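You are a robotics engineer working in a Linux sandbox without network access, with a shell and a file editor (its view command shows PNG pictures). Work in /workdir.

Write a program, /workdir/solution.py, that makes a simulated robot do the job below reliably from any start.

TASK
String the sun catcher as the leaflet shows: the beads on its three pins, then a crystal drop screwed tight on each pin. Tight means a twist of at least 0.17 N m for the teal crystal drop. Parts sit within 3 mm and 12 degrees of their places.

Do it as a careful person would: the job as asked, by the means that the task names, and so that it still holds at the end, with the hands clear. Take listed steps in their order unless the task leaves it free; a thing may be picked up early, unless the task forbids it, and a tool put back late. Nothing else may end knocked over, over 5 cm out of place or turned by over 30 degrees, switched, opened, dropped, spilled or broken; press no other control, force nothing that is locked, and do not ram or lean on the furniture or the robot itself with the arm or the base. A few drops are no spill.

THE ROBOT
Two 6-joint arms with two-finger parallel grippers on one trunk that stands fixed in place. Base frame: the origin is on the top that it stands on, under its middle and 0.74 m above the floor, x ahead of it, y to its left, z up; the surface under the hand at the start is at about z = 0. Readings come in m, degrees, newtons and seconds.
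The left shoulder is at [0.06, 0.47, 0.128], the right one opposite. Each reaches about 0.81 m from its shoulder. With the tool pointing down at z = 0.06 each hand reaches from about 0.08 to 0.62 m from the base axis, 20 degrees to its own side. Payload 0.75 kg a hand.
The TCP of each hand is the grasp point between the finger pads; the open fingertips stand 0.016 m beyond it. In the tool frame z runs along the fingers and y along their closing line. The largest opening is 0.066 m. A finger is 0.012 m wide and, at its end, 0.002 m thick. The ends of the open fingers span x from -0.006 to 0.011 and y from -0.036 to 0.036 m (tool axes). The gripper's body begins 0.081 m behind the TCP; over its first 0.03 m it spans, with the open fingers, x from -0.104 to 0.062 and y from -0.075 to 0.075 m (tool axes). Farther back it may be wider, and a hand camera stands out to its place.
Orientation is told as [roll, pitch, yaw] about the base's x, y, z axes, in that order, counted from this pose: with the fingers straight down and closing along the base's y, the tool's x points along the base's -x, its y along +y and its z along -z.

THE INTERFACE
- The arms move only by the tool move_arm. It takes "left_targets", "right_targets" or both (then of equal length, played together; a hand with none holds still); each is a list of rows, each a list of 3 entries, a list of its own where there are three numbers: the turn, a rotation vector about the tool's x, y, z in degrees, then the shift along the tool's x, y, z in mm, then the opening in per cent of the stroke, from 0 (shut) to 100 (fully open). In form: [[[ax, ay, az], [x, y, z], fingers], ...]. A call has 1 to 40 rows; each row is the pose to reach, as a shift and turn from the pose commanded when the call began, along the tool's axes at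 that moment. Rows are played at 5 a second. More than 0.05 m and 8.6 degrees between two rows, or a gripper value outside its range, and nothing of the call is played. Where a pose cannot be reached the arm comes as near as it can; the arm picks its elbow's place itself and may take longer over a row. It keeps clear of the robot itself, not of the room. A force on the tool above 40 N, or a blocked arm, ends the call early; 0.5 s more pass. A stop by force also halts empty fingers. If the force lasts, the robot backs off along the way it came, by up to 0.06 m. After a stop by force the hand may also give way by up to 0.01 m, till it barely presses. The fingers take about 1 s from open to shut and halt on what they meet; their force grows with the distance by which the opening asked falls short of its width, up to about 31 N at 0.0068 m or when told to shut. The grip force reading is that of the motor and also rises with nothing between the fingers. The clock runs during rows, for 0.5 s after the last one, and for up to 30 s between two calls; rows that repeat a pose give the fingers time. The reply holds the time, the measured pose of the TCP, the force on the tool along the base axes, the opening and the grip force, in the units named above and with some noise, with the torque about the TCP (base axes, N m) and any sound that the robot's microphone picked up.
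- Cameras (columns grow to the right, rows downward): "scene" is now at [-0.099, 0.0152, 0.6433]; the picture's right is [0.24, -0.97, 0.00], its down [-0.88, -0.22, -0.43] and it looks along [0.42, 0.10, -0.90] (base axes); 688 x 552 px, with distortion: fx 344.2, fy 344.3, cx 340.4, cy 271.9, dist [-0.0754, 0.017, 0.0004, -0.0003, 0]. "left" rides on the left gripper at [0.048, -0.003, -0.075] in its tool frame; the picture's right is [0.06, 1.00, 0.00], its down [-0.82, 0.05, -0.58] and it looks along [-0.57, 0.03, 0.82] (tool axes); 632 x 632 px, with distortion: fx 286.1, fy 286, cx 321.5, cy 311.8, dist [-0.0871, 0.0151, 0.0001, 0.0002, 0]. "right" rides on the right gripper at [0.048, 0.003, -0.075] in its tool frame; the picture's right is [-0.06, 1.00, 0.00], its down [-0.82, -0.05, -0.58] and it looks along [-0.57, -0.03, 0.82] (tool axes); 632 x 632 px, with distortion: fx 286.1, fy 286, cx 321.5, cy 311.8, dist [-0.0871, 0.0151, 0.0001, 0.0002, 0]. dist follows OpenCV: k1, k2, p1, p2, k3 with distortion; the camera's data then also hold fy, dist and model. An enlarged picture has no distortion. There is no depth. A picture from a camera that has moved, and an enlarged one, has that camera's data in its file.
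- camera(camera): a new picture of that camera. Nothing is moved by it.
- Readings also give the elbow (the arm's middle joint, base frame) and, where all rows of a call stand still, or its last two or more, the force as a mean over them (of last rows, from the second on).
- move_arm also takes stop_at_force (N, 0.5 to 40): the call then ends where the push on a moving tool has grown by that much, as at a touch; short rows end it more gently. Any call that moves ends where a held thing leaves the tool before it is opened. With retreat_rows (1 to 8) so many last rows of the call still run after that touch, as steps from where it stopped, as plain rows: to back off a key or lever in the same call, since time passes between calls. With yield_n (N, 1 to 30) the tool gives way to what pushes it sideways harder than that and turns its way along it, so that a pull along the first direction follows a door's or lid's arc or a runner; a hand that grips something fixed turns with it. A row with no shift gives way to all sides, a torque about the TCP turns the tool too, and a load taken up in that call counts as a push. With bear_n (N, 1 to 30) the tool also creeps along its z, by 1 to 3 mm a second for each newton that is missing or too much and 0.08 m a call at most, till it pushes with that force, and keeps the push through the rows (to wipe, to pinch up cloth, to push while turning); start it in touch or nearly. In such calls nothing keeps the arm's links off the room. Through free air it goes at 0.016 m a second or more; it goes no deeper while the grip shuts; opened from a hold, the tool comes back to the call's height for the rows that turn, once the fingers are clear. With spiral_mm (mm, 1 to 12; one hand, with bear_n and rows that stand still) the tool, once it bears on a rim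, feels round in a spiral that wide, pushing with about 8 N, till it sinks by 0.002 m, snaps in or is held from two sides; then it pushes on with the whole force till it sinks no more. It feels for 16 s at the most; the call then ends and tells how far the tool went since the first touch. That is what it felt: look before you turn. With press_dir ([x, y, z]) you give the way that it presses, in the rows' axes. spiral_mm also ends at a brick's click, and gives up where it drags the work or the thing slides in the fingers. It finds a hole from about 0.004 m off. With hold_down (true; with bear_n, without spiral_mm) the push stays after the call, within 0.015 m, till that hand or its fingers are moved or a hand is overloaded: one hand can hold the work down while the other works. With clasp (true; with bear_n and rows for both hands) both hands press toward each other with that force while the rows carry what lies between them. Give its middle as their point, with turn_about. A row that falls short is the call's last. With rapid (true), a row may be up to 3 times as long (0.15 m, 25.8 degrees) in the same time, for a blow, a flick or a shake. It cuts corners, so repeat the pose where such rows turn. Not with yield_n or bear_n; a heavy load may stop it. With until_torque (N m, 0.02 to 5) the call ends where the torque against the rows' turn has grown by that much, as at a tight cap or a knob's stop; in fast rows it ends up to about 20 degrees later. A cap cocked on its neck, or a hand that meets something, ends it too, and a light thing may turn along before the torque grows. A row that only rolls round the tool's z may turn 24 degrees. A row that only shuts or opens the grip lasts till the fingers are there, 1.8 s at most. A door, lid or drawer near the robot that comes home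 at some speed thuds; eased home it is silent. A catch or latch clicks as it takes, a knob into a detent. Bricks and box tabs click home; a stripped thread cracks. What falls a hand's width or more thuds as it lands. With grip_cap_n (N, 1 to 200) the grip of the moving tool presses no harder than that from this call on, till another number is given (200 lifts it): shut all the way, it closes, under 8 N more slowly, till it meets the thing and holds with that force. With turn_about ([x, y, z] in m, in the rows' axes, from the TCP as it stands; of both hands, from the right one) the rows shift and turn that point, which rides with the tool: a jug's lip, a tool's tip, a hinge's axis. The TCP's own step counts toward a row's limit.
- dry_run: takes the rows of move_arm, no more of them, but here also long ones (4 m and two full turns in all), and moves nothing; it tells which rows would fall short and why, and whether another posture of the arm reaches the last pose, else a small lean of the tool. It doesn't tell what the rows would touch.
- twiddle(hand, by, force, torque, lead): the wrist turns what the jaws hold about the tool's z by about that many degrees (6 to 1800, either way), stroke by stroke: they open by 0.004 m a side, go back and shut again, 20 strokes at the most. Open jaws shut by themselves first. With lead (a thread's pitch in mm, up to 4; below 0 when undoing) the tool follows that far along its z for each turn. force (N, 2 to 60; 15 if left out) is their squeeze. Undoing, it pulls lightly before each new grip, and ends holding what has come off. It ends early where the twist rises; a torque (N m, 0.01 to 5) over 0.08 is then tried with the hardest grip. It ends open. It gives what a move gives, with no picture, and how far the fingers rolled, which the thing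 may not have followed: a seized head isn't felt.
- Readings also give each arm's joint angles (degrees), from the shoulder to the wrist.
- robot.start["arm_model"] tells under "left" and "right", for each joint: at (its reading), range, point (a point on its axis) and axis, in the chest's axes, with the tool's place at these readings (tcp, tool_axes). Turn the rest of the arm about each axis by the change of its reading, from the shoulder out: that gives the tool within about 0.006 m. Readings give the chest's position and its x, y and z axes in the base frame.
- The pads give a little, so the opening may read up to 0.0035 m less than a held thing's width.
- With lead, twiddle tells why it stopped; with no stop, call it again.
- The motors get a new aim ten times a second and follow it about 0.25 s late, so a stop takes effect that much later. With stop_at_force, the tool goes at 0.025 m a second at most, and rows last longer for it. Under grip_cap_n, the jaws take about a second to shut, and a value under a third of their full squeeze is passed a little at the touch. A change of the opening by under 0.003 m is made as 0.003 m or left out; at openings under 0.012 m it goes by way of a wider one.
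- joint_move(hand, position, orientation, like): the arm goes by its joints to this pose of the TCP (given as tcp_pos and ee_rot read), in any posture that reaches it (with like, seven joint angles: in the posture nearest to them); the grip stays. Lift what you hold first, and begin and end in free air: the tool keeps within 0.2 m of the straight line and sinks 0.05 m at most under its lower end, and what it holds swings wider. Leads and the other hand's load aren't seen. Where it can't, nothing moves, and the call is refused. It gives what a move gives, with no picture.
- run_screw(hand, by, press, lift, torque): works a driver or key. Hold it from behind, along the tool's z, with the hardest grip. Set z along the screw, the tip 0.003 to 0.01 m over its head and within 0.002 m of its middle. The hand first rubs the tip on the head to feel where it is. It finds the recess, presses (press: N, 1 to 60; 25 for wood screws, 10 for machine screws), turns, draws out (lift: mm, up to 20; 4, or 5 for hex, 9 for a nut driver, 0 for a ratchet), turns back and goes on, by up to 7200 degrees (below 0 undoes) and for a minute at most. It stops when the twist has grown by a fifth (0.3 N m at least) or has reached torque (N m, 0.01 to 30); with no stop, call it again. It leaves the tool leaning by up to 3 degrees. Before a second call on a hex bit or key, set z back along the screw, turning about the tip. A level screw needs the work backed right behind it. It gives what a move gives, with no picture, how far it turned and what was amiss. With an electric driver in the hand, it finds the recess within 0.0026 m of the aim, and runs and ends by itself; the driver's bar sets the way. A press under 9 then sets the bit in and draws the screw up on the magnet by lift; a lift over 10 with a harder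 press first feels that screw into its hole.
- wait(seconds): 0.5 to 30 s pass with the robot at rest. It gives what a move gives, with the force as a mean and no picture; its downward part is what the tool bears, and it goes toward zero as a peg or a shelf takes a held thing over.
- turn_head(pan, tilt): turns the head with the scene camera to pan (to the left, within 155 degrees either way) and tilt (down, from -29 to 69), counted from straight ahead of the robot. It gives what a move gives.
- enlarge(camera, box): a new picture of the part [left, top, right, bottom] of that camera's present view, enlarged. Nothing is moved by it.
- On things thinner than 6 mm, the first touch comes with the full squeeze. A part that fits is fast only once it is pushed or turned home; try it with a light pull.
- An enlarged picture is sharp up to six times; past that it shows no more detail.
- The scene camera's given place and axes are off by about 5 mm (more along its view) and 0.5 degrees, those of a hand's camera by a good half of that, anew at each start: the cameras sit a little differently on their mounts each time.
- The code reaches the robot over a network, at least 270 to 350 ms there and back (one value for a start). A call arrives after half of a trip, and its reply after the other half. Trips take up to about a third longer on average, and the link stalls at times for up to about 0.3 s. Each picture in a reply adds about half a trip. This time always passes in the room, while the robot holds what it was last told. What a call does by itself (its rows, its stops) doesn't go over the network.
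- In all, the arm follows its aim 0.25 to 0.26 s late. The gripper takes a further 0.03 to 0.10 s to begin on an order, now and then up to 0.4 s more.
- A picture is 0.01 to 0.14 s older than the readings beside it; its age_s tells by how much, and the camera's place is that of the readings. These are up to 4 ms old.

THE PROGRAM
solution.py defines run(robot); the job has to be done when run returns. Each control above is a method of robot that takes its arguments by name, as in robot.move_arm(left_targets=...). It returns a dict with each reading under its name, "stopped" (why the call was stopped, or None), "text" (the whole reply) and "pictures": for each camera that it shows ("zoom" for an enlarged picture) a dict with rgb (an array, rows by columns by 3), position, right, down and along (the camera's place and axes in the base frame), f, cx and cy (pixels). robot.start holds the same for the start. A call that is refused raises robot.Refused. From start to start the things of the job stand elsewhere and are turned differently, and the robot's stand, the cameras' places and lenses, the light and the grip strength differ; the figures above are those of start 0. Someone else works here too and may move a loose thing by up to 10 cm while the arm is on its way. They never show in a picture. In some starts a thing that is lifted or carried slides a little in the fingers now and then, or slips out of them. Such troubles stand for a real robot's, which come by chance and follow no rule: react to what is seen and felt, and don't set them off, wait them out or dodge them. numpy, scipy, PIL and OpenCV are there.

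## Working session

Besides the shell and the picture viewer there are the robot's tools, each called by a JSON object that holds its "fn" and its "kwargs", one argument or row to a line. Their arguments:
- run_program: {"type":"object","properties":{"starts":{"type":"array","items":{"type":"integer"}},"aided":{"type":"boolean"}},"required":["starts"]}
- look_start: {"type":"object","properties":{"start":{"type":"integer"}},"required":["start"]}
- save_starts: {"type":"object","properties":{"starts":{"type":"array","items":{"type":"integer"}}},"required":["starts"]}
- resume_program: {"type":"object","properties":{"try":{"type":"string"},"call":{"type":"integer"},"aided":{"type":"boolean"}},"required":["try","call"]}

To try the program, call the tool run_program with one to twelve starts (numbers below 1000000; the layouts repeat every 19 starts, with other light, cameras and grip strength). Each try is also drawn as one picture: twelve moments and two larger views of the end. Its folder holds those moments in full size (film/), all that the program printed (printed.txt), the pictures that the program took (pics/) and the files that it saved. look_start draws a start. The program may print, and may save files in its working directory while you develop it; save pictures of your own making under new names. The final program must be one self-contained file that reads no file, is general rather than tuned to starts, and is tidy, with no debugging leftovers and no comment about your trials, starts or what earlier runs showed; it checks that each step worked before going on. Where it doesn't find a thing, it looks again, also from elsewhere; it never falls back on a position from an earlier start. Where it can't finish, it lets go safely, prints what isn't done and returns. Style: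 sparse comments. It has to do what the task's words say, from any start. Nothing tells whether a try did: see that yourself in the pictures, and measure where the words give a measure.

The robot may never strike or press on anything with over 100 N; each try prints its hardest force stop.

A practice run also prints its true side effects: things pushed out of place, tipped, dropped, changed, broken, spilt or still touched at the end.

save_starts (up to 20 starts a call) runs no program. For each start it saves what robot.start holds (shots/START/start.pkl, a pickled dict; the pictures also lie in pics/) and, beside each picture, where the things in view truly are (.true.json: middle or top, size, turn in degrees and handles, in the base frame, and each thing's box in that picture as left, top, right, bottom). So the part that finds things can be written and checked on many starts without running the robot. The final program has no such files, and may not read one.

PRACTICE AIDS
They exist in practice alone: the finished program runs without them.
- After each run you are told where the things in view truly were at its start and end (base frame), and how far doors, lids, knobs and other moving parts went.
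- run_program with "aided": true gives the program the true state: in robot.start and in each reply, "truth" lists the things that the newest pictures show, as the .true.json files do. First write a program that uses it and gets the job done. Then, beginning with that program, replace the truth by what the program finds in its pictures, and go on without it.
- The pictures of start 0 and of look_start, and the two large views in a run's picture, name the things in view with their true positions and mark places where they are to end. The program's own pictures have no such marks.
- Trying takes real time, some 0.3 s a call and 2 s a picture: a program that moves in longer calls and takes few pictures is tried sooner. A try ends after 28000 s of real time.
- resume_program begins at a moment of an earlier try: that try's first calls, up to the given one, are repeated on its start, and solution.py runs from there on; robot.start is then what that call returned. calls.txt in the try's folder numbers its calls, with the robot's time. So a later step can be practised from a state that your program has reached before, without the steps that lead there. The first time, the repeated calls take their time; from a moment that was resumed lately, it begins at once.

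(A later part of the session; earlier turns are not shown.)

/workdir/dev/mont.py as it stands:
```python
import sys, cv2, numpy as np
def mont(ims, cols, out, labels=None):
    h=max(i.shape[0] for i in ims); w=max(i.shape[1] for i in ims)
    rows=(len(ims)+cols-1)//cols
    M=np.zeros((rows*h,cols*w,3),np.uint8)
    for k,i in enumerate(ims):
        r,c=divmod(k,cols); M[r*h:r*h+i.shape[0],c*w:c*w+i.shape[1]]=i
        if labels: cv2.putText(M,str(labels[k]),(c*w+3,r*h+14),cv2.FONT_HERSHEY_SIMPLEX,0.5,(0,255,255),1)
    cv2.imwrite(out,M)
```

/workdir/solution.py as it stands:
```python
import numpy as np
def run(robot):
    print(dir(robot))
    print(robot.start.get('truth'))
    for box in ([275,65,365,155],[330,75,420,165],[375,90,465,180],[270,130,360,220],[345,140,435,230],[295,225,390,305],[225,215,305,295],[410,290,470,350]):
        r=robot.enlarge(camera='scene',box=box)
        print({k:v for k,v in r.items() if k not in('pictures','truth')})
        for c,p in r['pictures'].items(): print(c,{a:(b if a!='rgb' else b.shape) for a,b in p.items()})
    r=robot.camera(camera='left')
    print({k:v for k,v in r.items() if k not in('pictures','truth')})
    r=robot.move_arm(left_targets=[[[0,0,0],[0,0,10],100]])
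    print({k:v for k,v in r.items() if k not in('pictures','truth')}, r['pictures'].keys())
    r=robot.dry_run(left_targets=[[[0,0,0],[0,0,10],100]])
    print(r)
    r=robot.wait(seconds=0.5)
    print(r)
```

```bash
cd /workdir; ls -R runs/003_start1; cut -c1-900 runs/003_start1/printed.txt | sed -n '1p;3,4p;19,30p'; cat runs/003_start1/calls.txt; python3 -c "
import sys,glob; sys.path.insert(0,'dev')
from mont import *
f=sorted(glob.glob('runs/003_start1/pics/*zoom*.png')); print(f)
ims=[cv2.imread(x) for x in f]; print([i.shape for i in ims])
mont(ims[:6],3,'view/a.png'); mont(ims[6:],2,'view/b.png')
"
```

```text
runs/003_start1:
calls.txt
film
film.png
pics
printed.txt
solution.py

runs/003_start1/film:
00_0s.png
01_0s.png
02_0s.png
03_5s.png
04_5s.png
05_5s.png
06_5s.png
07_5s.png
08_5s.png
09_7s.png
10_7s.png
11_7s.png

runs/003_start1/pics:
000_left.json
000_left.png
000_right.json
000_right.png
000_scene.json
000_scene.png
001_zoom.json
001_zoom.png
002_zoom.json
002_zoom.png
003_zoom.json
003_zoom.png
004_zoom.json
004_zoom.png
005_zoom.json
005_zoom.png
006_zoom.json
006_zoom.png
007_zoom.json
007_zoom.png
008_zoom.json
008_zoom.png
009_left.json
009_left.png
['Refused', '__class__', '__copy__', '__deepcopy__', '__delattr__', '__dict__', '__dir__', '__doc__', '__eq__', '__firstlineno__', '__format__', '__ge__', '__getattr__', '__getattribute__', '__getstate__', '__gt__', '__hash__', '__init__', '__init_subclass__', '__le__', '__lt__', '__module__', '__ne__', '__new__', '__reduce__', '__reduce_ex__', '__repr__', '__setattr__', '__sizeof__', '__static_attributes__', '__str__', '__subclasshook__', '__weakref__', '_answer', '_n', 'start']
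{'stopped': None, 'text': '5.69 times; it has an f, cx and cy of its own', '5.69 times; it has an f, cx and cy of its own': ''}
zoom {'position': array([-0.0956,  0.0177,  0.6468]), 'right': array([ 0.2648, -0.9643,  0.    ]), 'down': array([-0.8464, -0.2324, -0.4791]), 'along': array([ 0.462 ,  0.1269, -0.8777]), 'f': 1752.8, 'cx': 464.1, 'cy': 1220.1, 'age_s': 0.116, 'rgb': (548, 688, 3)}
{'stopped': None, 'text': 'taken', 'taken': ''}
{'stopped': None, 'text': "time_s: 5.3\nleft_tcp_pos: [0.3374, 0.3869, 0.2454]\nleft_ee_rot: [0.2, 0.8, 0.0]\nleft_ft_force: [2.7, -0.6, 1.7]\nleft_moment: [0.03, 0.04, 0.02]\nleft_width: 0.0659\nleft_gripper_force: 0.2\nleft_joint angles: [16.7, -12.6, 0.0, 100.4, 0.1, 93.0, 16.6]\nleft_elbow: [0.053, 0.472, 0.434]\nright_tcp_pos: [0.3945, -0.4689, 0.2022]\nright_ee_rot: [0.0, 1.2, -0.1]\nright_ft_force: [-0.4, 0.7, -0.7]\nright_moment: [0.02, -0.06, -0.03]\nright_width: 0.0659\nright_gripper_force: 0.0\nright_joint angles: [0.2, -3.7, 0.0, 99.3, 0.0, 85.6, 0.2]\nright_elbow: [0.1002, -0.47, 0.431]\nleft joints allow a turn about the tool's z of: [190.0, -150.0]\nchest position: [0.0001, 0.0001, 0.128]\nchest axes: [[1.0, 0.0, 0.0], [0.0, 1.0, 0.0], [0.0, 0.0, 1.0]]\nhead pan, tilt: [15.4, 61.4]", 'time_s': 5.3, 'left_tcp_pos': [0.3374, 0.3869, 0.2454], 'left_ee_rot': [0.2, 0.8, 0.0], '
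{'stopped': None, 'text': 'every row is in reach', 'every row is in reach': '', 'truth': [{'name': 'gold spacer bead', 'centre': [0.134, 0.33, 0.005], 'size': [0.016, 0.016, 0.01], 'yaw': 146.0, 'tilt': 0, 'foot_top_z': [0.0, 0.01]}, {'name': 'blue barrel bead', 'centre': [0.245, 0.445, 0.01], 'size': [0.017, 0.017, 0.02], 'yaw': -98.0, 'tilt': 0, 'foot_top_z': [0.0, 0.02]}, {'name': 'white pearl bead', 'centre': [0.35, 0.069, 0.008], 'size': [0.018, 0.018, 0.015], 'yaw': 117.0, 'tilt': 0, 'foot_top_z': [0.0, 0.015]}, {'name': 'green faceted bead', 'centre': [0.343, 0.362, 0.008], 'size': [0.018, 0.018, 0.015], 'yaw': 62.0, 'tilt': 0, 'foot_top_z': [0.0, 0.015]}, {'name': 'gold spacer bead', 'centre': [0.085, -0.049, 0.005], 'size': [0.016, 0.016, 0.01], 'yaw': 123.0, 'tilt': 0, 'foot_top_z': [0.0, 0.01]}, {'name': 'red round bead', 'centre': [0.047, 0.119, 0.009], 'size': [0.02, 0.02, 0
{'stopped': None, 'text': 'time_s: 7.1\nleft_tcp_pos: [0.3374, 0.3869, 0.2451]\nleft_ee_rot: [0.2, 0.8, 0.0]\nleft_ft_force: [2.5, -0.5, 2.2]\nleft_mean force: [2.45, -0.6, 1.81]\nleft_moment: [-0.02, 0.08, 0.0]\nleft_width: 0.0659\nleft_gripper_force: 0.0\nleft_joint angles: [16.7, -12.6, 0.0, 100.5, 0.1, 93.0, 16.6]\nleft_elbow: [0.053, 0.472, 0.434]\nright_tcp_pos: [0.3946, -0.4689, 0.2022]\nright_ee_rot: [0.0, 1.2, -0.1]\nright_ft_force: [-1.7, -0.2, -0.3]\nright_mean force: [-1.17, 0.26, -0.92]\nright_moment: [-0.02, -0.04, -0.03]\nright_width: 0.0659\nright_gripper_force: 0.0\nright_joint angles: [0.2, -3.7, 0.0, 99.3, 0.1, 85.6, 0.2]\nright_elbow: [0.1002, -0.47, 0.431]\nchest position: [0.0001, 0.0001, 0.128]\nchest axes: [[1.0, 0.0, 0.0], [0.0, 1.0, 0.0], [0.0, 0.0, 1.0]]\nhead pan, tilt: [15.4, 61.4]', 'time_s': 7.1, 'left_tcp_pos': [0.3374, 0.3869, 0.2451], 'left_ee_rot': [0.2
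1 0.2 s enlarge
2 0.7 s enlarge
3 1.2 s enlarge
4 1.7 s enlarge
5 2.2 s enlarge
6 2.7 s enlarge
7 3.2 s enlarge
8 3.6 s enlarge
9 4.1 s camera
10 5.3 s move_arm
11 5.7 s dry_run
12 7.1 s wait
['runs/003_start1/pics/001_zoom.png', 'runs/003_start1/pics/002_zoom.png', 'runs/003_start1/pics/003_zoom.png', 'runs/003_start1/pics/004_zoom.png', 'runs/003_start1/pics/005_zoom.png', 'runs/003_start1/pics/006_zoom.png', 'runs/003_start1/pics/007_zoom.png', 'runs/003_start1/pics/008_zoom.png']
[(548, 688, 3), (548, 688, 3), (548, 688, 3), (548, 688, 3), (548, 688, 3), (548, 688, 3), (548, 688, 3), (548, 688, 3)]
```

View /workdir/view/a.png

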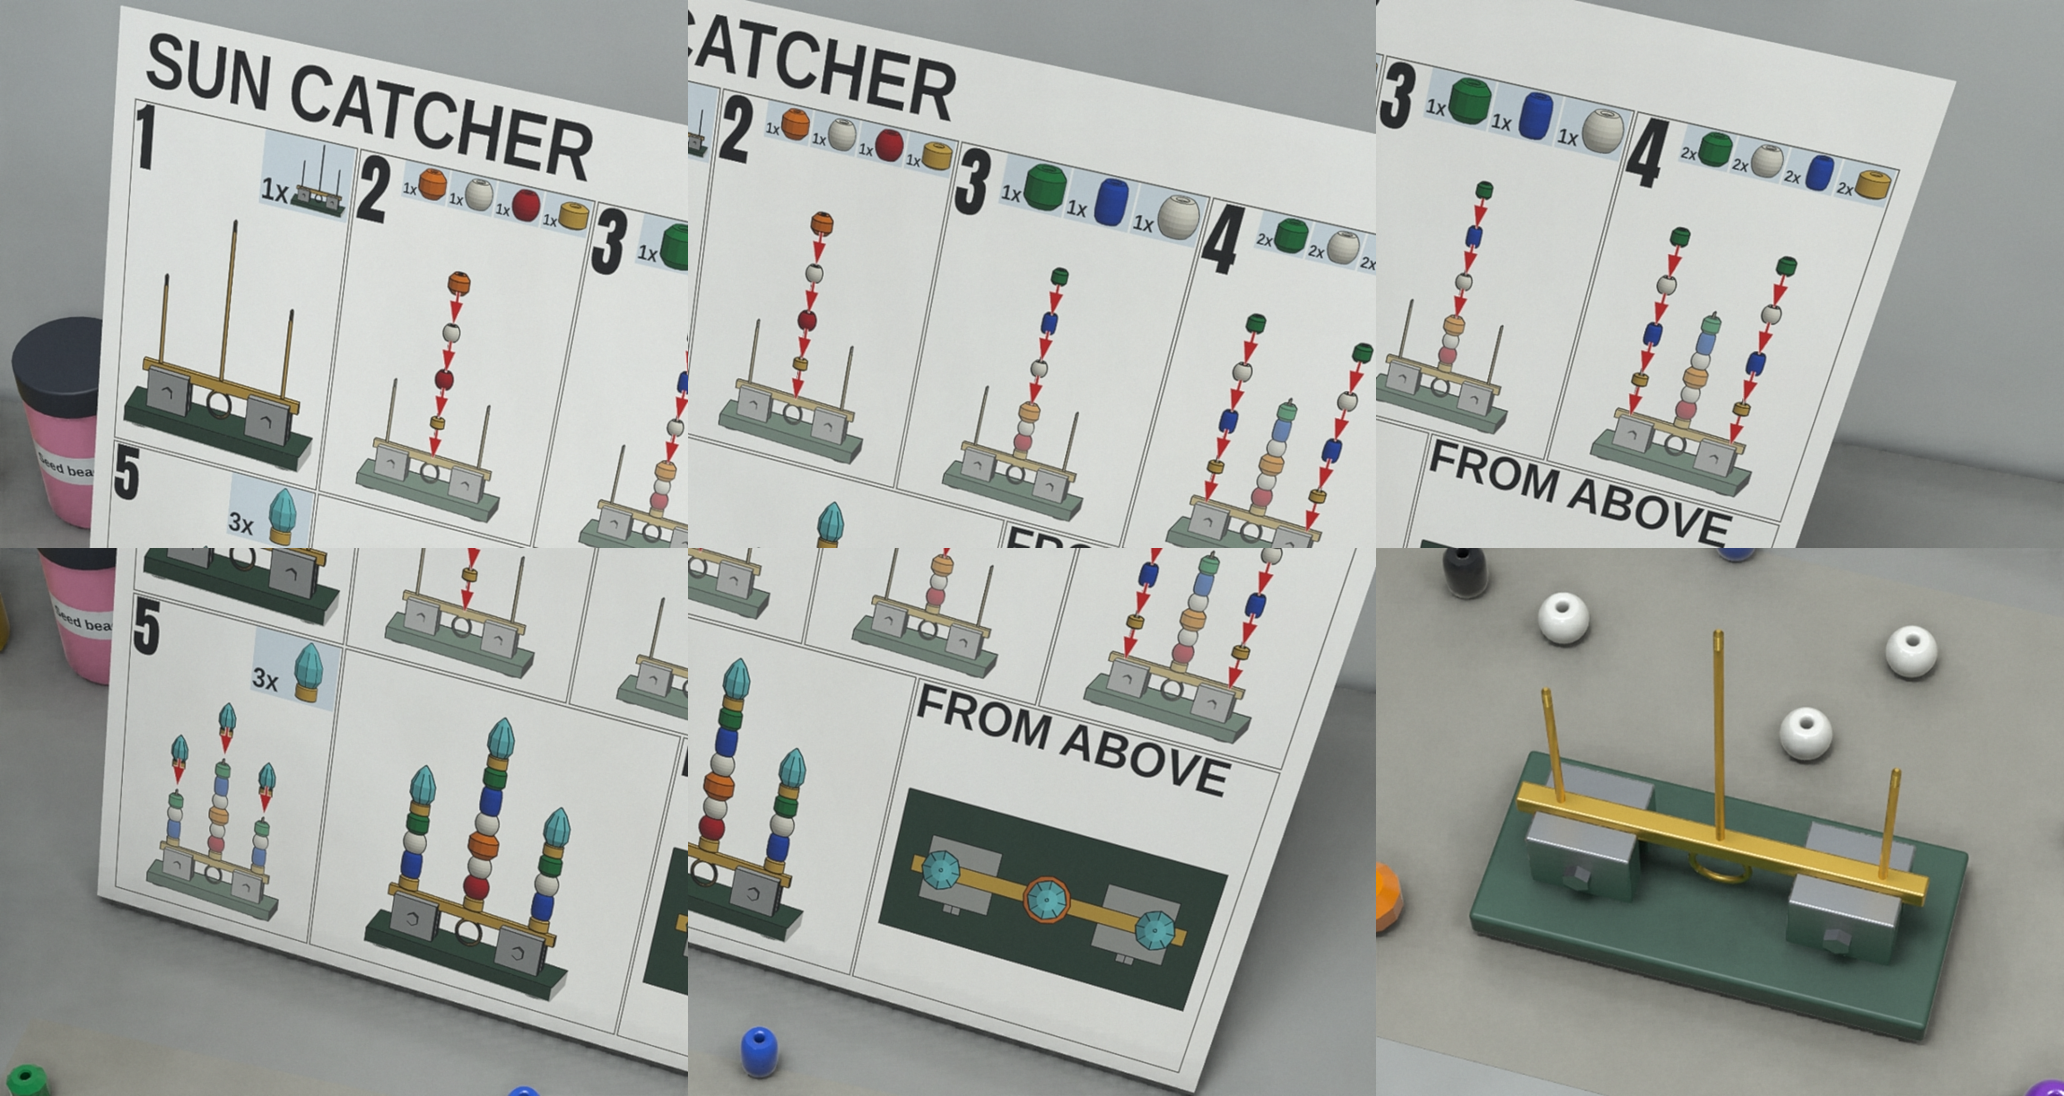

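View /workdir/runs/003_start1/film.png

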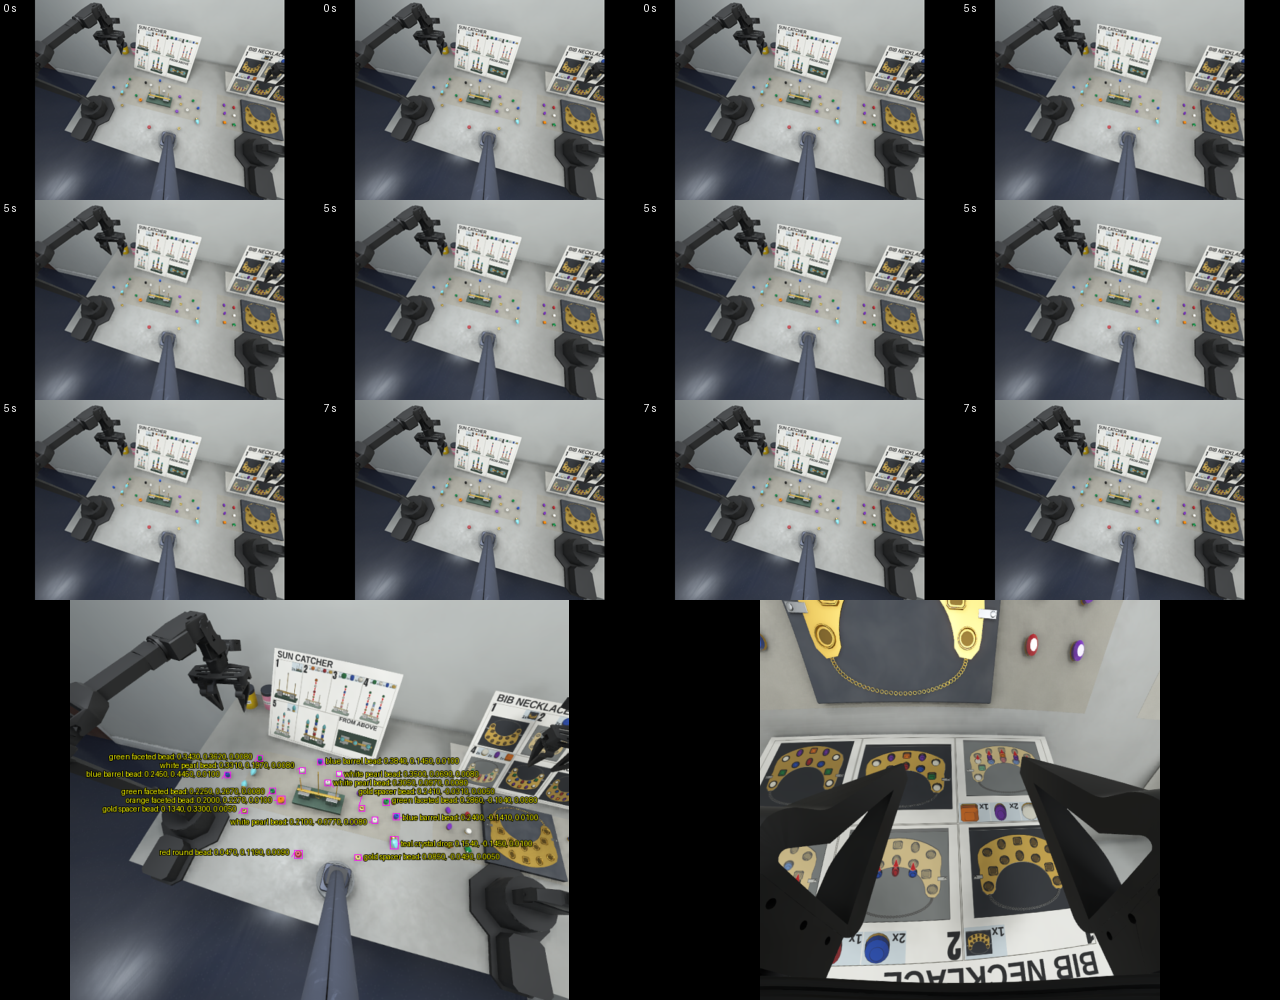

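View /workdir/view/b.png

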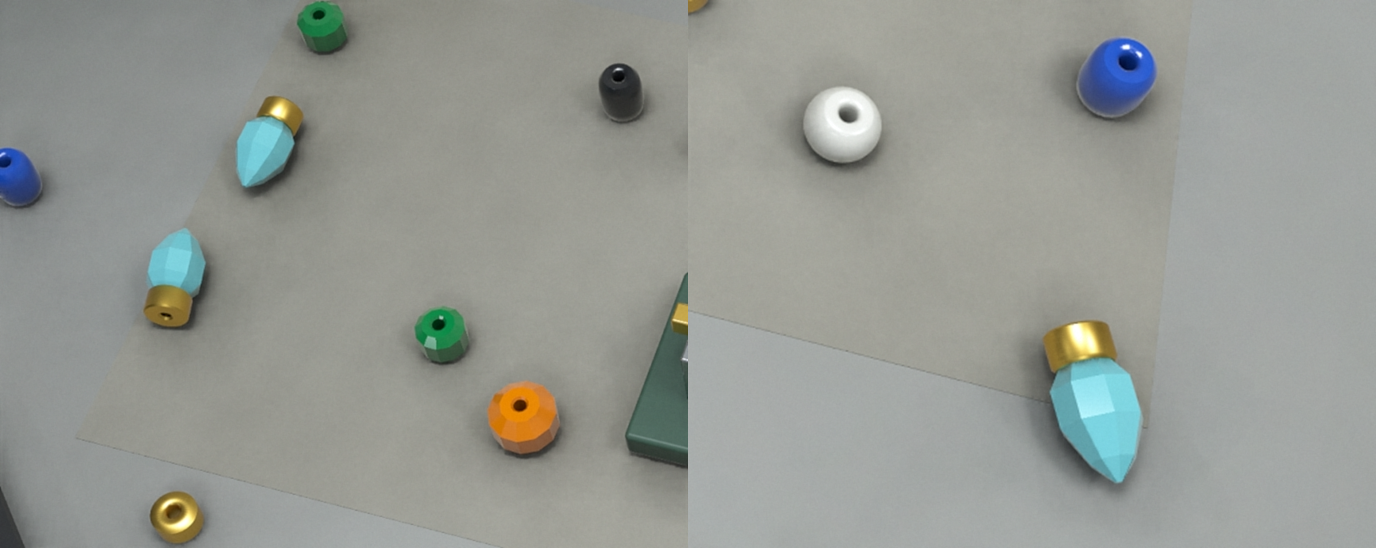

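```bash
cd /workdir; python3 - <<'E'
import pickle,numpy as np
for s in range(19):
    S=pickle.load(open(f'shots/{s}/start.pkl','rb'))
    p=S['pictures']
    print(s,S['left_tcp_pos'],S['right_tcp_pos'],S['head pan, tilt'],p['scene']['position'],p['scene']['f'],p['scene']['rgb'].shape,p['left']['f'],p['left']['cx'],p['left']['cy'],p['left']['rgb'].shape,S['arm_model']['left']['point'][1],S['chest position'])
E
```

```text
0 [0.3206, 0.1489, 0.2178] [0.328, -0.1281, 0.2176] [14.0, 64.5] [-0.099   0.0152  0.6433] 344.2 (552, 688, 3) 286.1 321.5 311.8 (632, 632, 3) [0.06, 0.47, 0.0] [0.0001, 0.0001, 0.128]
1 [0.3364, 0.387, 0.2548] [0.3946, -0.4693, 0.202] [15.4, 61.4] [-0.0956  0.0177  0.6468] 308.3 (552, 688, 3) 286.1 321.5 311.8 (632, 632, 3) [0.06, 0.47, 0.0] [0.0001, 0.0001, 0.128]
2 [0.3502, 0.2286, 0.2418] [0.3434, -0.0748, 0.2165] [5.8, 56.1] [-0.0874  0.0073  0.6532] 371.7 (552, 688, 3) 286.1 321.5 311.8 (632, 632, 3) [0.06, 0.47, 0.0] [0.0001, -0.0, 0.1282]
3 [0.3317, 0.2551, 0.2504] [0.3404, -0.0869, 0.217] [13.2, 61.4] [-0.095   0.0152  0.6468] 341.2 (552, 688, 3) 286.1 321.5 311.8 (632, 632, 3) [0.06, 0.47, 0.0] [0.0001, 0.0, 0.128]
4 [0.3006, 0.1869, 0.2776] [0.3351, -0.1074, 0.2438] [6.3, 60.8] [-0.0929  0.0073  0.6475] 352.3 (552, 688, 3) 286.1 321.5 311.8 (632, 632, 3) [0.06, 0.47, 0.0] [-0.0001, 0.0002, 0.1281]
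5 [0.2893, 0.2042, 0.3043] [0.3276, -0.1287, 0.2178] [13.8, 65.3] [-0.0989  0.0149  0.6402] 298.2 (552, 688, 3) 286.1 321.5 311.8 (632, 632, 3) [0.06, 0.47, 0.0] [0.0, -0.0001, 0.128]
6 [0.3052, 0.1797, 0.2561] [0.3346, -0.1094, 0.2175] [1.0, 65.2] [-0.098   0.0011  0.6426] 327.3 (552, 688, 3) 286.1 321.5 311.8 (632, 632, 3) [0.06, 0.47, 0.0] [-0.0002, -0.0001, 0.1279]
7 [0.3448, 0.2361, 0.2187] [0.2801, -0.0651, 0.2433] [12.8, 64.0] [-0.0981  0.0141  0.6439] 326.5 (552, 688, 3) 286.1 321.5 311.8 (632, 632, 3) [0.06, 0.47, 0.0] [0.0001, 0.0, 0.1281]
8 [0.3118, 0.2801, 0.3371] [0.2871, -0.0051, 0.2159] [-2.7, 59.1] [-0.0906 -0.0033  0.6495] 334.5 (552, 688, 3) 286.1 321.5 311.8 (632, 632, 3) [0.06, 0.47, 0.0] [-0.0001, 0.0002, 0.1281]
9 [0.3709, 0.4022, 0.2657] [0.2855, -0.0302, 0.216] [9.6, 62.3] [-0.0952  0.0109  0.6458] 293.5 (552, 688, 3) 286.1 321.5 311.8 (632, 632, 3) [0.06, 0.47, 0.0] [0.0001, 0.0001, 0.1279]
10 [0.367, 0.1991, 0.2178] [0.3238, -0.1379, 0.2173] [7.0, 64.3] [-0.0974  0.0077  0.6435] 383.2 (552, 688, 3) 286.1 321.5 311.8 (632, 632, 3) [0.06, 0.47, 0.0] [0.0, -0.0, 0.1278]
11 [0.3417, 0.0895, 0.2561] [0.296, -0.1933, 0.2607] [4.0, 55.5] [-0.0866  0.0052  0.6541] 300.8 (552, 688, 3) 286.1 321.5 311.8 (632, 632, 3) [0.06, 0.47, 0.0] [-0.0001, -0.0001, 0.1279]
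12 [0.3415, 0.0866, 0.2166] [0.3221, -0.1419, 0.2177] [2.6, 63.1] [-0.0955  0.003   0.6448] 389.3 (552, 688, 3) 286.1 321.5 311.8 (632, 632, 3) [0.06, 0.47, 0.0] [-0.0, 0.0001, 0.128]
13 [0.2951, 0.2976, 0.3308] [0.2866, -0.0114, 0.2158] [8.0, 62.3] [-0.0951  0.009   0.6458] 394.9 (552, 688, 3) 286.1 321.5 311.8 (632, 632, 3) [0.06, 0.47, 0.0] [-0.0001, -0.0002, 0.1279]
14 [0.3098, 0.1712, 0.2563] [0.3447, -0.0687, 0.2369] [3.5, 55.1] [-0.0861  0.0046  0.6546] 392.3 (552, 688, 3) 286.1 321.5 311.8 (632, 632, 3) [0.06, 0.47, 0.0] [-0.0, 0.0, 0.128]
15 [0.4158, 0.3596, 0.2185] [0.2856, -0.031, 0.26] [18.5, 60.8] [-0.0961  0.0214  0.6475] 305.6 (552, 688, 3) 286.1 321.5 311.8 (632, 632, 3) [0.06, 0.47, 0.0] [-0.0001, 0.0001, 0.1282]
16 [0.3309, 0.429, 0.2442] [0.3944, -0.4691, 0.2021] [12.1, 63.5] [-0.0974  0.0135  0.6444] 332.6 (552, 688, 3) 286.1 321.5 311.8 (632, 632, 3) [0.06, 0.47, 0.0] [0.0, 0.0, 0.128]
17 [0.3732, 0.188, 0.2175] [0.3225, -0.1411, 0.2177] [10.9, 67.3] [-0.1018  0.0112  0.6404] 388.7 (552, 688, 3) 286.1 321.5 311.8 (632, 632, 3) [0.06, 0.47, 0.0] [0.0001, 0.0, 0.1278]
18 [0.3629, 0.3382, 0.2673] [0.3491, -0.0363, 0.2155] [16.7, 52.2] [-0.0862  0.0221  0.6584] 303.0 (552, 688, 3) 286.1 321.5 311.8 (632, 632, 3) [0.06, 0.47, 0.0] [0.0, 0.0001, 0.1279]
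```

```bash
cd /workdir
cat > dev/cam.py <<'E'
import numpy as np, cv2, json
class Cam:
    def __init__(s,p):
        s.p=np.array(p['position'],float); R=np.array([p['right'],p['down'],p['along']],float).T
        u,_,v=np.linalg.svd(R); s.R=u@v
        s.K=np.array([[p['f'],0,p['cx']],[0,p.get('fy',p['f']),p['cy']],[0,0,1.]]); s.d=np.array(p.get('dist',[0]*5),float)
        s.rgb=p.get('rgb')
    def proj(s,X):
        X=(np.atleast_2d(X)-s.p)@s.R
        return cv2.projectPoints(X,np.zeros(3),np.zeros(3),s.K,s.d)[0].reshape(-1,2)
    def norm(s,uv):
        return cv2.undistortPointsIter(np.array(uv,float).reshape(-1,1,2),s.K,s.d,None,None,(3,30,1e-9)).reshape(-1,2)
    def ray(s,uv):
        n=s.norm(uv); return np.c_[n,np.ones(len(n))]@s.R.T
    def onz(s,uv,z):
        r=s.ray(uv); return s.p+r*((z-s.p[2])/r[:,2:3])
def load(path):
    p=json.load(open(path.replace('.png','.json'))); p['rgb']=cv2.imread(path)[:,:,::-1].copy(); return Cam(p)
E
python3 - <<'E'
import sys,pickle; sys.path.insert(0,'dev')
from cam import *; from mont import mont
ims=[]
for s in range(19):
    S=pickle.load(open(f'shots/{s}/start.pkl','rb')); c=Cam(S['pictures']['scene'])
    xs=np.arange(0.7,-0.15,-0.002); ys=np.arange(0.55,-0.45,-0.002)
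    X,Y=np.meshgrid(xs,ys,indexing='ij'); uv=c.proj(np.c_[X.ravel(),Y.ravel(),0*X.ravel()+0.01]).reshape(*X.shape,2).astype('f4')
    im=cv2.remap(c.rgb,uv[...,0],uv[...,1],cv2.INTER_LINEAR)
    h=cv2.cvtColor(im,cv2.COLOR_RGB2HSV); m=((h[...,0]>50)&(h[...,0]<100)&(h[...,1]>50)&(h[...,2]<130)&(X<0.4)&(X>0.1)&(abs(Y-0.1)<0.25)).astype('u1')
    m=cv2.morphologyEx(m,cv2.MORPH_CLOSE,np.ones((5,5)))
    n,l,st,ce=cv2.connectedComponentsWithStats(m); k=1+np.argmax(st[1:,4]); P=np.c_[X[l==k],Y[l==k]].astype('f4')
    r=cv2.minAreaRect(P*1000); print(s,np.round(r[0]),np.round(r[1]),round(r[2],1), 'dL',round(np.hypot(r[0][0]-60,r[0][1]-470)),'dR',round(np.hypot(r[0][0]-60,r[0][1]+470)))
    ims.append(im[:,:,::-1])
mont([ims[i] for i in (1,8,11,16,2,6)],3,'view/a.png',[1,8,11,16,2,6])
E
```

```text
0 [238. 114.] [152.  68.] 90.0 dL 398 dR 611
1 [233. 104.] [152.  66.] 90.0 dL 405 dR 600
2 [289.  56.] [ 70. 156.] 0.0 dL 473 dR 574
3 [278.  58.] [152.  68.] 90.0 dL 466 dR 571
4 [291.  61.] [158.  70.] 90.0 dL 470 dR 579
5 [286. 167.] [ 68. 155.] 1.8 dL 378 dR 675
6 [280. 124.] [32. 24.] 0.0 dL 410 dR 633
7 [290.  61.] [154.  68.] 90.0 dL 469 dR 579
8 [291.  67.] [ 70. 160.] 2.0 dL 464 dR 584
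9 [286.  69.] [ 72. 158.] 0.0 dL 460 dR 584
10 [281.  63.] [154.  70.] 90.0 dL 463 dR 577
11 [224.  60.] [ 44. 152.] 0.0 dL 442 dR 555
12 [280.  68.] [156.  72.] 90.0 dL 458 dR 581
13 [288.  64.] [156.  72.] 90.0 dL 466 dR 581
14 [295.  68.] [160.  70.] 90.0 dL 466 dR 587
15 [280. 114.] [156.  68.] 90.0 dL 418 dR 624
16 [235.  58.] [156.  70.] 90.0 dL 448 dR 556
17 [279.  63.] [ 46. 150.] 0.0 dL 462 dR 576
18 [288. 157.] [ 68. 154.] 0.0 dL 387 dR 667
```

View /workdir/view/a.png

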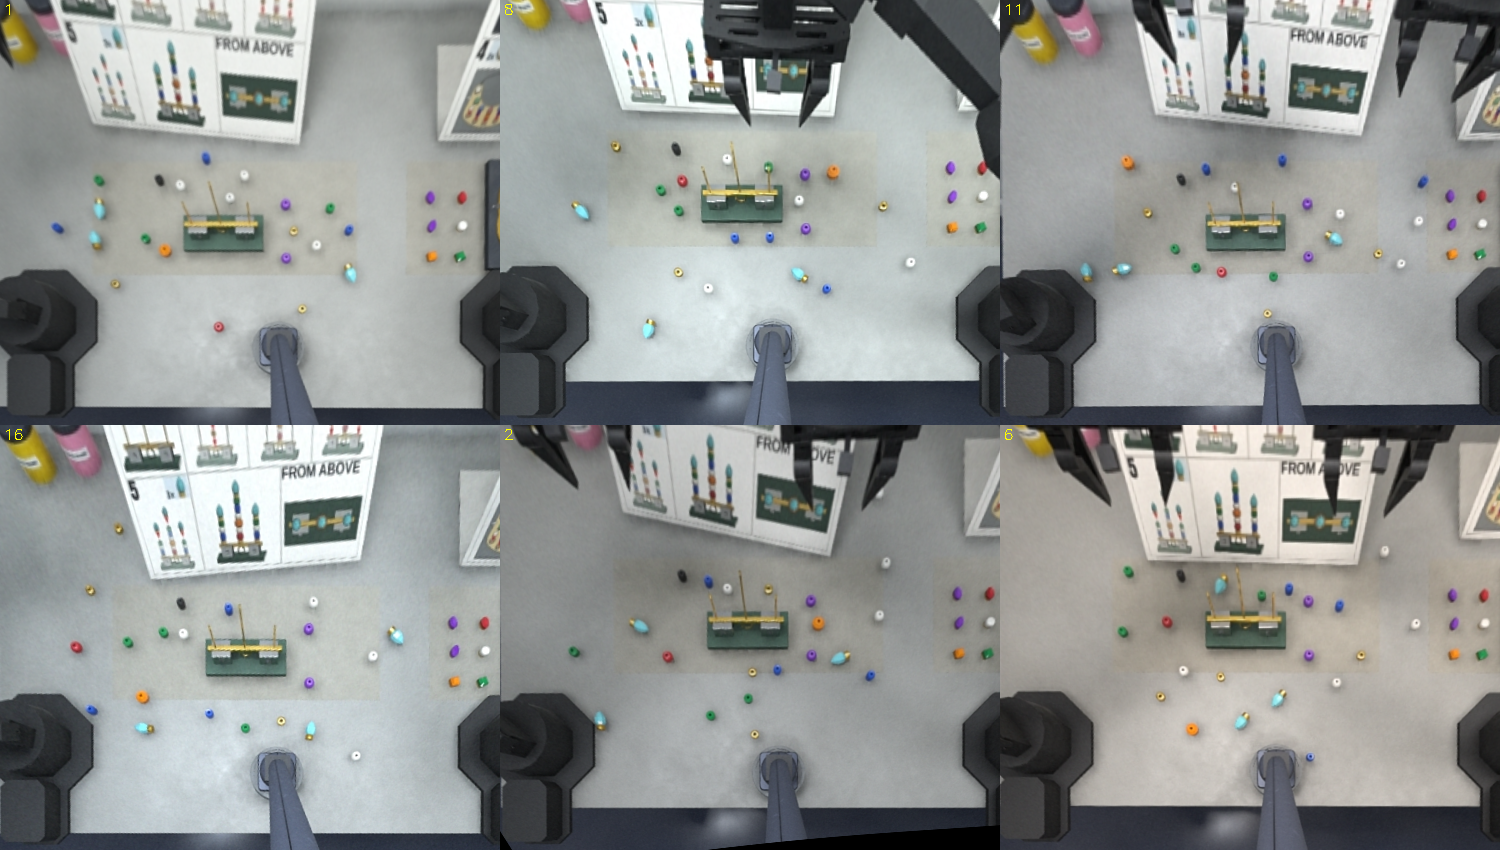

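```bash
cd /workdir; cat > dev/base0.py <<'E'
import numpy as np, pickle, time
from scipy.spatial.transform import Rotation as Rot
R0=np.diag([-1.,1,-1])
def rpy(r,p,y): return Rot.from_euler('xyz',[r,p,y],degrees=True).as_matrix()@R0
LOG=[]
class Arm:
    def __init__(s,robot,side):
        s.robot=robot; s.side=side; s.note(robot.start); s.cp=s.p.copy(); s.cR=s.R.copy(); s.g=100 if s.w>0.06 else 0
    def note(s,r):
        s.r=r; s.p=np.array(r[s.side+'_tcp_pos']); s.e=np.array(r[s.side+'_ee_rot']); s.R=rpy(*s.e); s.w=r[s.side+'_width']; s.q=np.array(r[s.side+'_joint angles']); s.F=np.array(r[s.side+'_ft_force']); s.M=np.array(r[s.side+'_moment'])
    def row(s,p,R,g): return [list(map(float,Rot.from_matrix(s.cR.T@R).as_rotvec(degrees=True))),list(map(float,s.cR.T@(p-s.cp)*1000)),float(g)]
    def play(s,poses,tag='',**kw):
        rows=[s.row(*x) for x in poses]
        r=s.robot.move_arm(**{s.side+'_targets':rows},**kw); s.cp,s.cR,s.g=np.array(poses[-1][0]),poses[-1][1],poses[-1][2]; s.note(r); s.log(tag); return r
    def log(s,tag):
        LOG.append(dict(tag=tag,side=s.side,cp=s.cp.copy(),cR=s.cR.copy(),**{k:v for k,v in s.r.items() if k not in('pictures','truth')}))
    def go(s,p,R=None,g=None,step=0.03,turn=8,hold=0,tag='',**kw):
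        p=np.array(p,float); R=s.cR if R is None else R; g=s.g if g is None else g
        v=Rot.from_matrix(s.cR.T@R).as_rotvec(); n=max(1,int(np.ceil(max(np.linalg.norm(p-s.cp)/step,np.degrees(np.linalg.norm(v))/turn))))
        P=[(s.cp+(p-s.cp)*k/n,s.cR@Rot.from_rotvec(v*k/n).as_matrix(),g) for k in range(1,n+1)]; P+=[P[-1]]*hold
        for i in range(0,len(P),40): r=s.play(P[i:i+40],tag,**kw)
        return r
    def say(s,tag=''):
        print(tag,'t',s.r['time_s'],'cmd',np.round(s.cp*1000,1),'err',np.round((s.p-s.cp)*1000,1),'rot',np.round(Rot.from_matrix(s.R@s.cR.T).as_rotvec(degrees=True),1),'F',s.F,'M',s.M,'w',s.w,s.r[s.side+'_gripper_force'],s.r['stopped'] or '')
def pic(robot,cam,box=None,tag=''):
    r=robot.camera(camera=cam) if box is None else robot.enlarge(camera=cam,box=box)
    p=r['pictures']['zoom' if box is not None else cam]
    LOG.append(dict(tag='pic:'+tag,cam=cam,box=box,n=robot._n,data={k:v for k,v in p.items() if k!='rgb'})); return p
def save(): pickle.dump(LOG,open('log.pkl','wb'))
E
cat > dev/exp1.py <<'E'
def run(robot):
    t0=time.time()
    L=Arm(robot,'left'); Rr=Arm(robot,'right')
    S=np.array([0.233,0.104,0])
    for dx,dy,z,yaw in [(0,0,.22,0),(0.05,0,.22,0),(-.05,0,.22,0),(0,.06,.20,0),(0,-.06,.2,0),(0,0,.19,0),(0,0,.19,-30),(0,0,.19,-60),(0,0,.19,-90),(0,0,.19,30),(0,0,.19,60),(0,0,.19,0),(0,0.055,.19,0),(0,0.055,.14,0),(0,0.055,.19,0),(0,-0.055,.19,0),(0,-0.055,.14,0),(0,-0.055,.19,0),(0,0,.19,0)]:
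        L.go(S+[dx,dy,z],rpy(0,0,yaw),hold=1); L.say(); pic(robot,'left')
    print('real',time.time()-t0)
    pic(robot,'scene')
    for ax in range(3):
        for sg,n in ((1,8),(-1,16),(1,8)):
            for i in range(n):
                d=np.zeros(3); d[ax]=sg*0.001
                L.go(L.cp+d,tag='step'); L.say('step%d'%ax)
                if i%4==3: pic(robot,'left',tag='step')
    print('real',time.time()-t0)
    for g in (40,28,20,0):
        L.go(L.cp,g=g,hold=2); L.say('g'); pic(robot,'left',tag='g%d'%g)
    save()
E
cat dev/base0.py dev/exp1.py > solution.py
```

```text
(no output)
```

{"fn": "run_program", "kwargs": {
  "starts": [1]
}}

```text
start 1: the program ran to its end; ended at 167 s after 167 calls; force stops 0; side effects: none; picture: runs/004_start1/film.png
truly, at the start (base frame, m): gold spacer bead middle [0.134, 0.33, 0.005], turned 146.0 degrees; blue barrel bead middle [0.245, 0.445, 0.01], turned -98.0 degrees; white pearl bead middle [0.35, 0.069, 0.008], turned 117.0 degrees; green faceted bead middle [0.343, 0.362, 0.008], turned 62.0 degrees; gold spacer bead middle [0.085, -0.049, 0.005], turned 123.0 degrees; red round bead middle [0.047, 0.119, 0.009], turned -114.0 degrees; white pearl bead middle [0.21, -0.077, 0.008], turned 59.0 degrees; orange faceted bead middle [0.2, 0.227, 0.01], turned -168.0 degrees; white pearl bead middle [0.331, 0.197, 0.008], turned -52.0 degrees; blue barrel bead middle [0.24, -0.141, 0.01], turned 47.0 degrees; green faceted bead middle [0.286, -0.104, 0.008], turned -169.0 degrees; gold spacer bead middle [0.241, -0.031, 0.005], turned -81.0 degrees; blue barrel bead middle [0.384, 0.145, 0.01], turned -99.0 degrees; white pearl bead middle [0.305, 0.097, 0.008], turned -89.0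 degrees; green faceted bead middle [0.225, 0.267, 0.008], turned 73.0 degrees; teal crystal drop middle [0.154, -0.145, 0.01], turned 22.0 degrees
truly, at the end (base frame, m): gold spacer bead middle [0.134, 0.33, 0.005], turned 146.0 degrees; blue barrel bead middle [0.245, 0.445, 0.01], turned -98.0 degrees; white pearl bead middle [0.35, 0.069, 0.008], turned 117.0 degrees; green faceted bead middle [0.343, 0.362, 0.008], turned 62.0 degrees; gold spacer bead middle [0.085, -0.049, 0.005], turned 123.0 degrees; red round bead middle [0.047, 0.119, 0.009], turned -114.0 degrees; white pearl bead middle [0.21, -0.077, 0.008], turned 59.0 degrees; orange faceted bead middle [0.2, 0.227, 0.01], turned -168.0 degrees; white pearl bead middle [0.331, 0.197, 0.008], turned -52.0 degrees; blue barrel bead middle [0.24, -0.141, 0.01], turned 47.0 degrees; green faceted bead middle [0.286, -0.104, 0.008], turned -169.0 degrees; gold spacer bead middle [0.241, -0.031, 0.005], turned -81.0 degrees; white pearl bead middle [0.305, 0.097, 0.008], turned -89.0 degrees; green faceted bead middle [0.225, 0.267, 0.008], turned 73.0 degrees; teal crystal drop middle [0.154, -0.145, 0.01], turned 22.0 degrees; teal crystal drop middle [0.282, 0.36, 0.01], turned 0.0 degrees
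59 0.0 
step2 t 141.4 cmd [233. 104. 188.] err [ 1.5 -1.4 -2.5] rot [ 0.8 -0.5  0. ] F [ 1.4 -3.4  1. ] M [0.08 0.   0.02] w 0.0659 0.0 
step2 t 142.4 cmd [233. 104. 187.] err [ 1.5 -1.5 -1.9] rot [ 0.7 -0.5  0. ] F [ 1.  -2.5  1.3] M [0.06 0.   0.04] w 0.0659 0.0 
step2 t 143.4 cmd [233. 104. 186.] err [ 1.7 -1.2 -2.1] rot [ 0.7 -0.5  0. ] F [ 0.9 -2.8  1.3] M [0.05 0.01 0.06] w 0.0659 0.0 
step2 t 145.0 cmd [233. 104. 185.] err [ 1.4 -0.7 -2.9] rot [ 0.8 -0.5  0. ] F [ 1.4 -2.9  1.5] M [0.05 0.02 0.03] w 0.0659 0.1 
step2 t 146.0 cmd [233. 104. 184.] err [ 1.4 -0.4 -3.5] rot [ 0.9 -0.5  0. ] F [ 1.4 -2.   0.3] M [ 0.06  0.02 -0.02] w 0.0659 0.0 
step2 t 147.1 cmd [233. 104. 183.] err [ 1.6 -0.8 -2.6] rot [ 0.7 -0.5  0. ] F [ 0.9 -1.3  1.1] M [0.03 0.03 0.06] w 0.0659 0.0 
step2 t 148.1 cmd [233. 104. 182.] err [ 1.3 -0.6 -2.9] rot [ 0.7 -0.5  0. ] F [ 1.2 -2.6  0.7] M [0.07 0.02 0.05] w 0.0659 0.1 
step2 t 149.6 cmd [233. 104. 183.] err [ 1.2 -0.3 -4. ] rot [ 0.8 -0.5  0. ] F [ 0.2 -1.9  0.9] M [-0.02 -0.03  0.01] w 0.0659 0.0 
step2 t 150.6 cmd [233. 104. 184.] err [ 1.   0.5 -5. ] rot [ 1.  -0.4  0. ] F [ 0.9 -0.4  0.3] M [-0.02 -0.01 -0.04] w 0.0659 0.2 
step2 t 151.7 cmd [233. 104. 185.] err [ 1.   0.5 -5.9] rot [ 1.  -0.4  0. ] F [ 0.3 -0.8 -0.5] M [-0.03 -0.02  0.  ] w 0.0659 0.1 
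step2 t 152.7 cmd [233. 104. 186.] err [ 0.2  1.6 -7. ] rot [ 1.3 -0.3  0. ] F [-0.7  0.8 -1.8] M [-0.1  -0.04 -0.01] w 0.0659 0.1 
step2 t 154.3 cmd [233. 104. 187.] err [ 0.5  1.7 -6.8] rot [ 1.4 -0.2  0. ] F [-1.   1.8 -1.1] M [-0.04 -0.01  0.02] w 0.0659 0.0 
step2 t 155.3 cmd [233. 104. 188.] err [ 0.5  1.7 -7.6] rot [ 1.4 -0.2  0. ] F [-1.3  1.4 -1.9] M [-0.06 -0.03  0.02] w 0.0659 0.1 
step2 t 156.3 cmd [233. 104. 189.] err [ 0.4  1.9 -7.9] rot [ 1.4 -0.2  0. ] F [-1.5  2.2 -1.5] M [-0.03 -0.02  0.01] w 0.0659 0.1 
step2 t 157.3 cmd [233. 104. 190.] err [ 0.3  2.  -8.4] rot [ 1.5 -0.2  0. ] F [-1.6  1.2 -1.9] M [-0.08 -0.02  0.  ] w 0.0659 0.0 
real 102.53678464889526
g t 159.7 cmd [233. 104. 190.] err [ 0.7  1.9 -7.9] rot [ 1.4 -0.3  0. ] F [ 0.   0.4 -1.7] M [0.   0.   0.01] w 0.026 0.0 
g t 161.8 cmd [233. 104. 190.] err [ 0.3  1.4 -7.6] rot [ 1.3 -0.2  0.1] F [-1.1  0.1 -0.2] M [ 0.05 -0.03  0.02] w 0.0181 0.2 
g t 163.7 cmd [233. 104. 190.] err [ 0.7  1.6 -5.5] rot [ 1.4 -0.3  0. ] F [-0.3  2.1 -2.3] M [-0.06  0.03 -0.01] w 0.0129 0.1 
g t 165.9 cmd [233. 104. 190.] err [ 0.6  0.2 -5.7] rot [ 0.9 -0.3  0.1] F [ 0.  -0.6  0.2] M [ 0.05 -0.02  0.03] w 0.0 19.1
```

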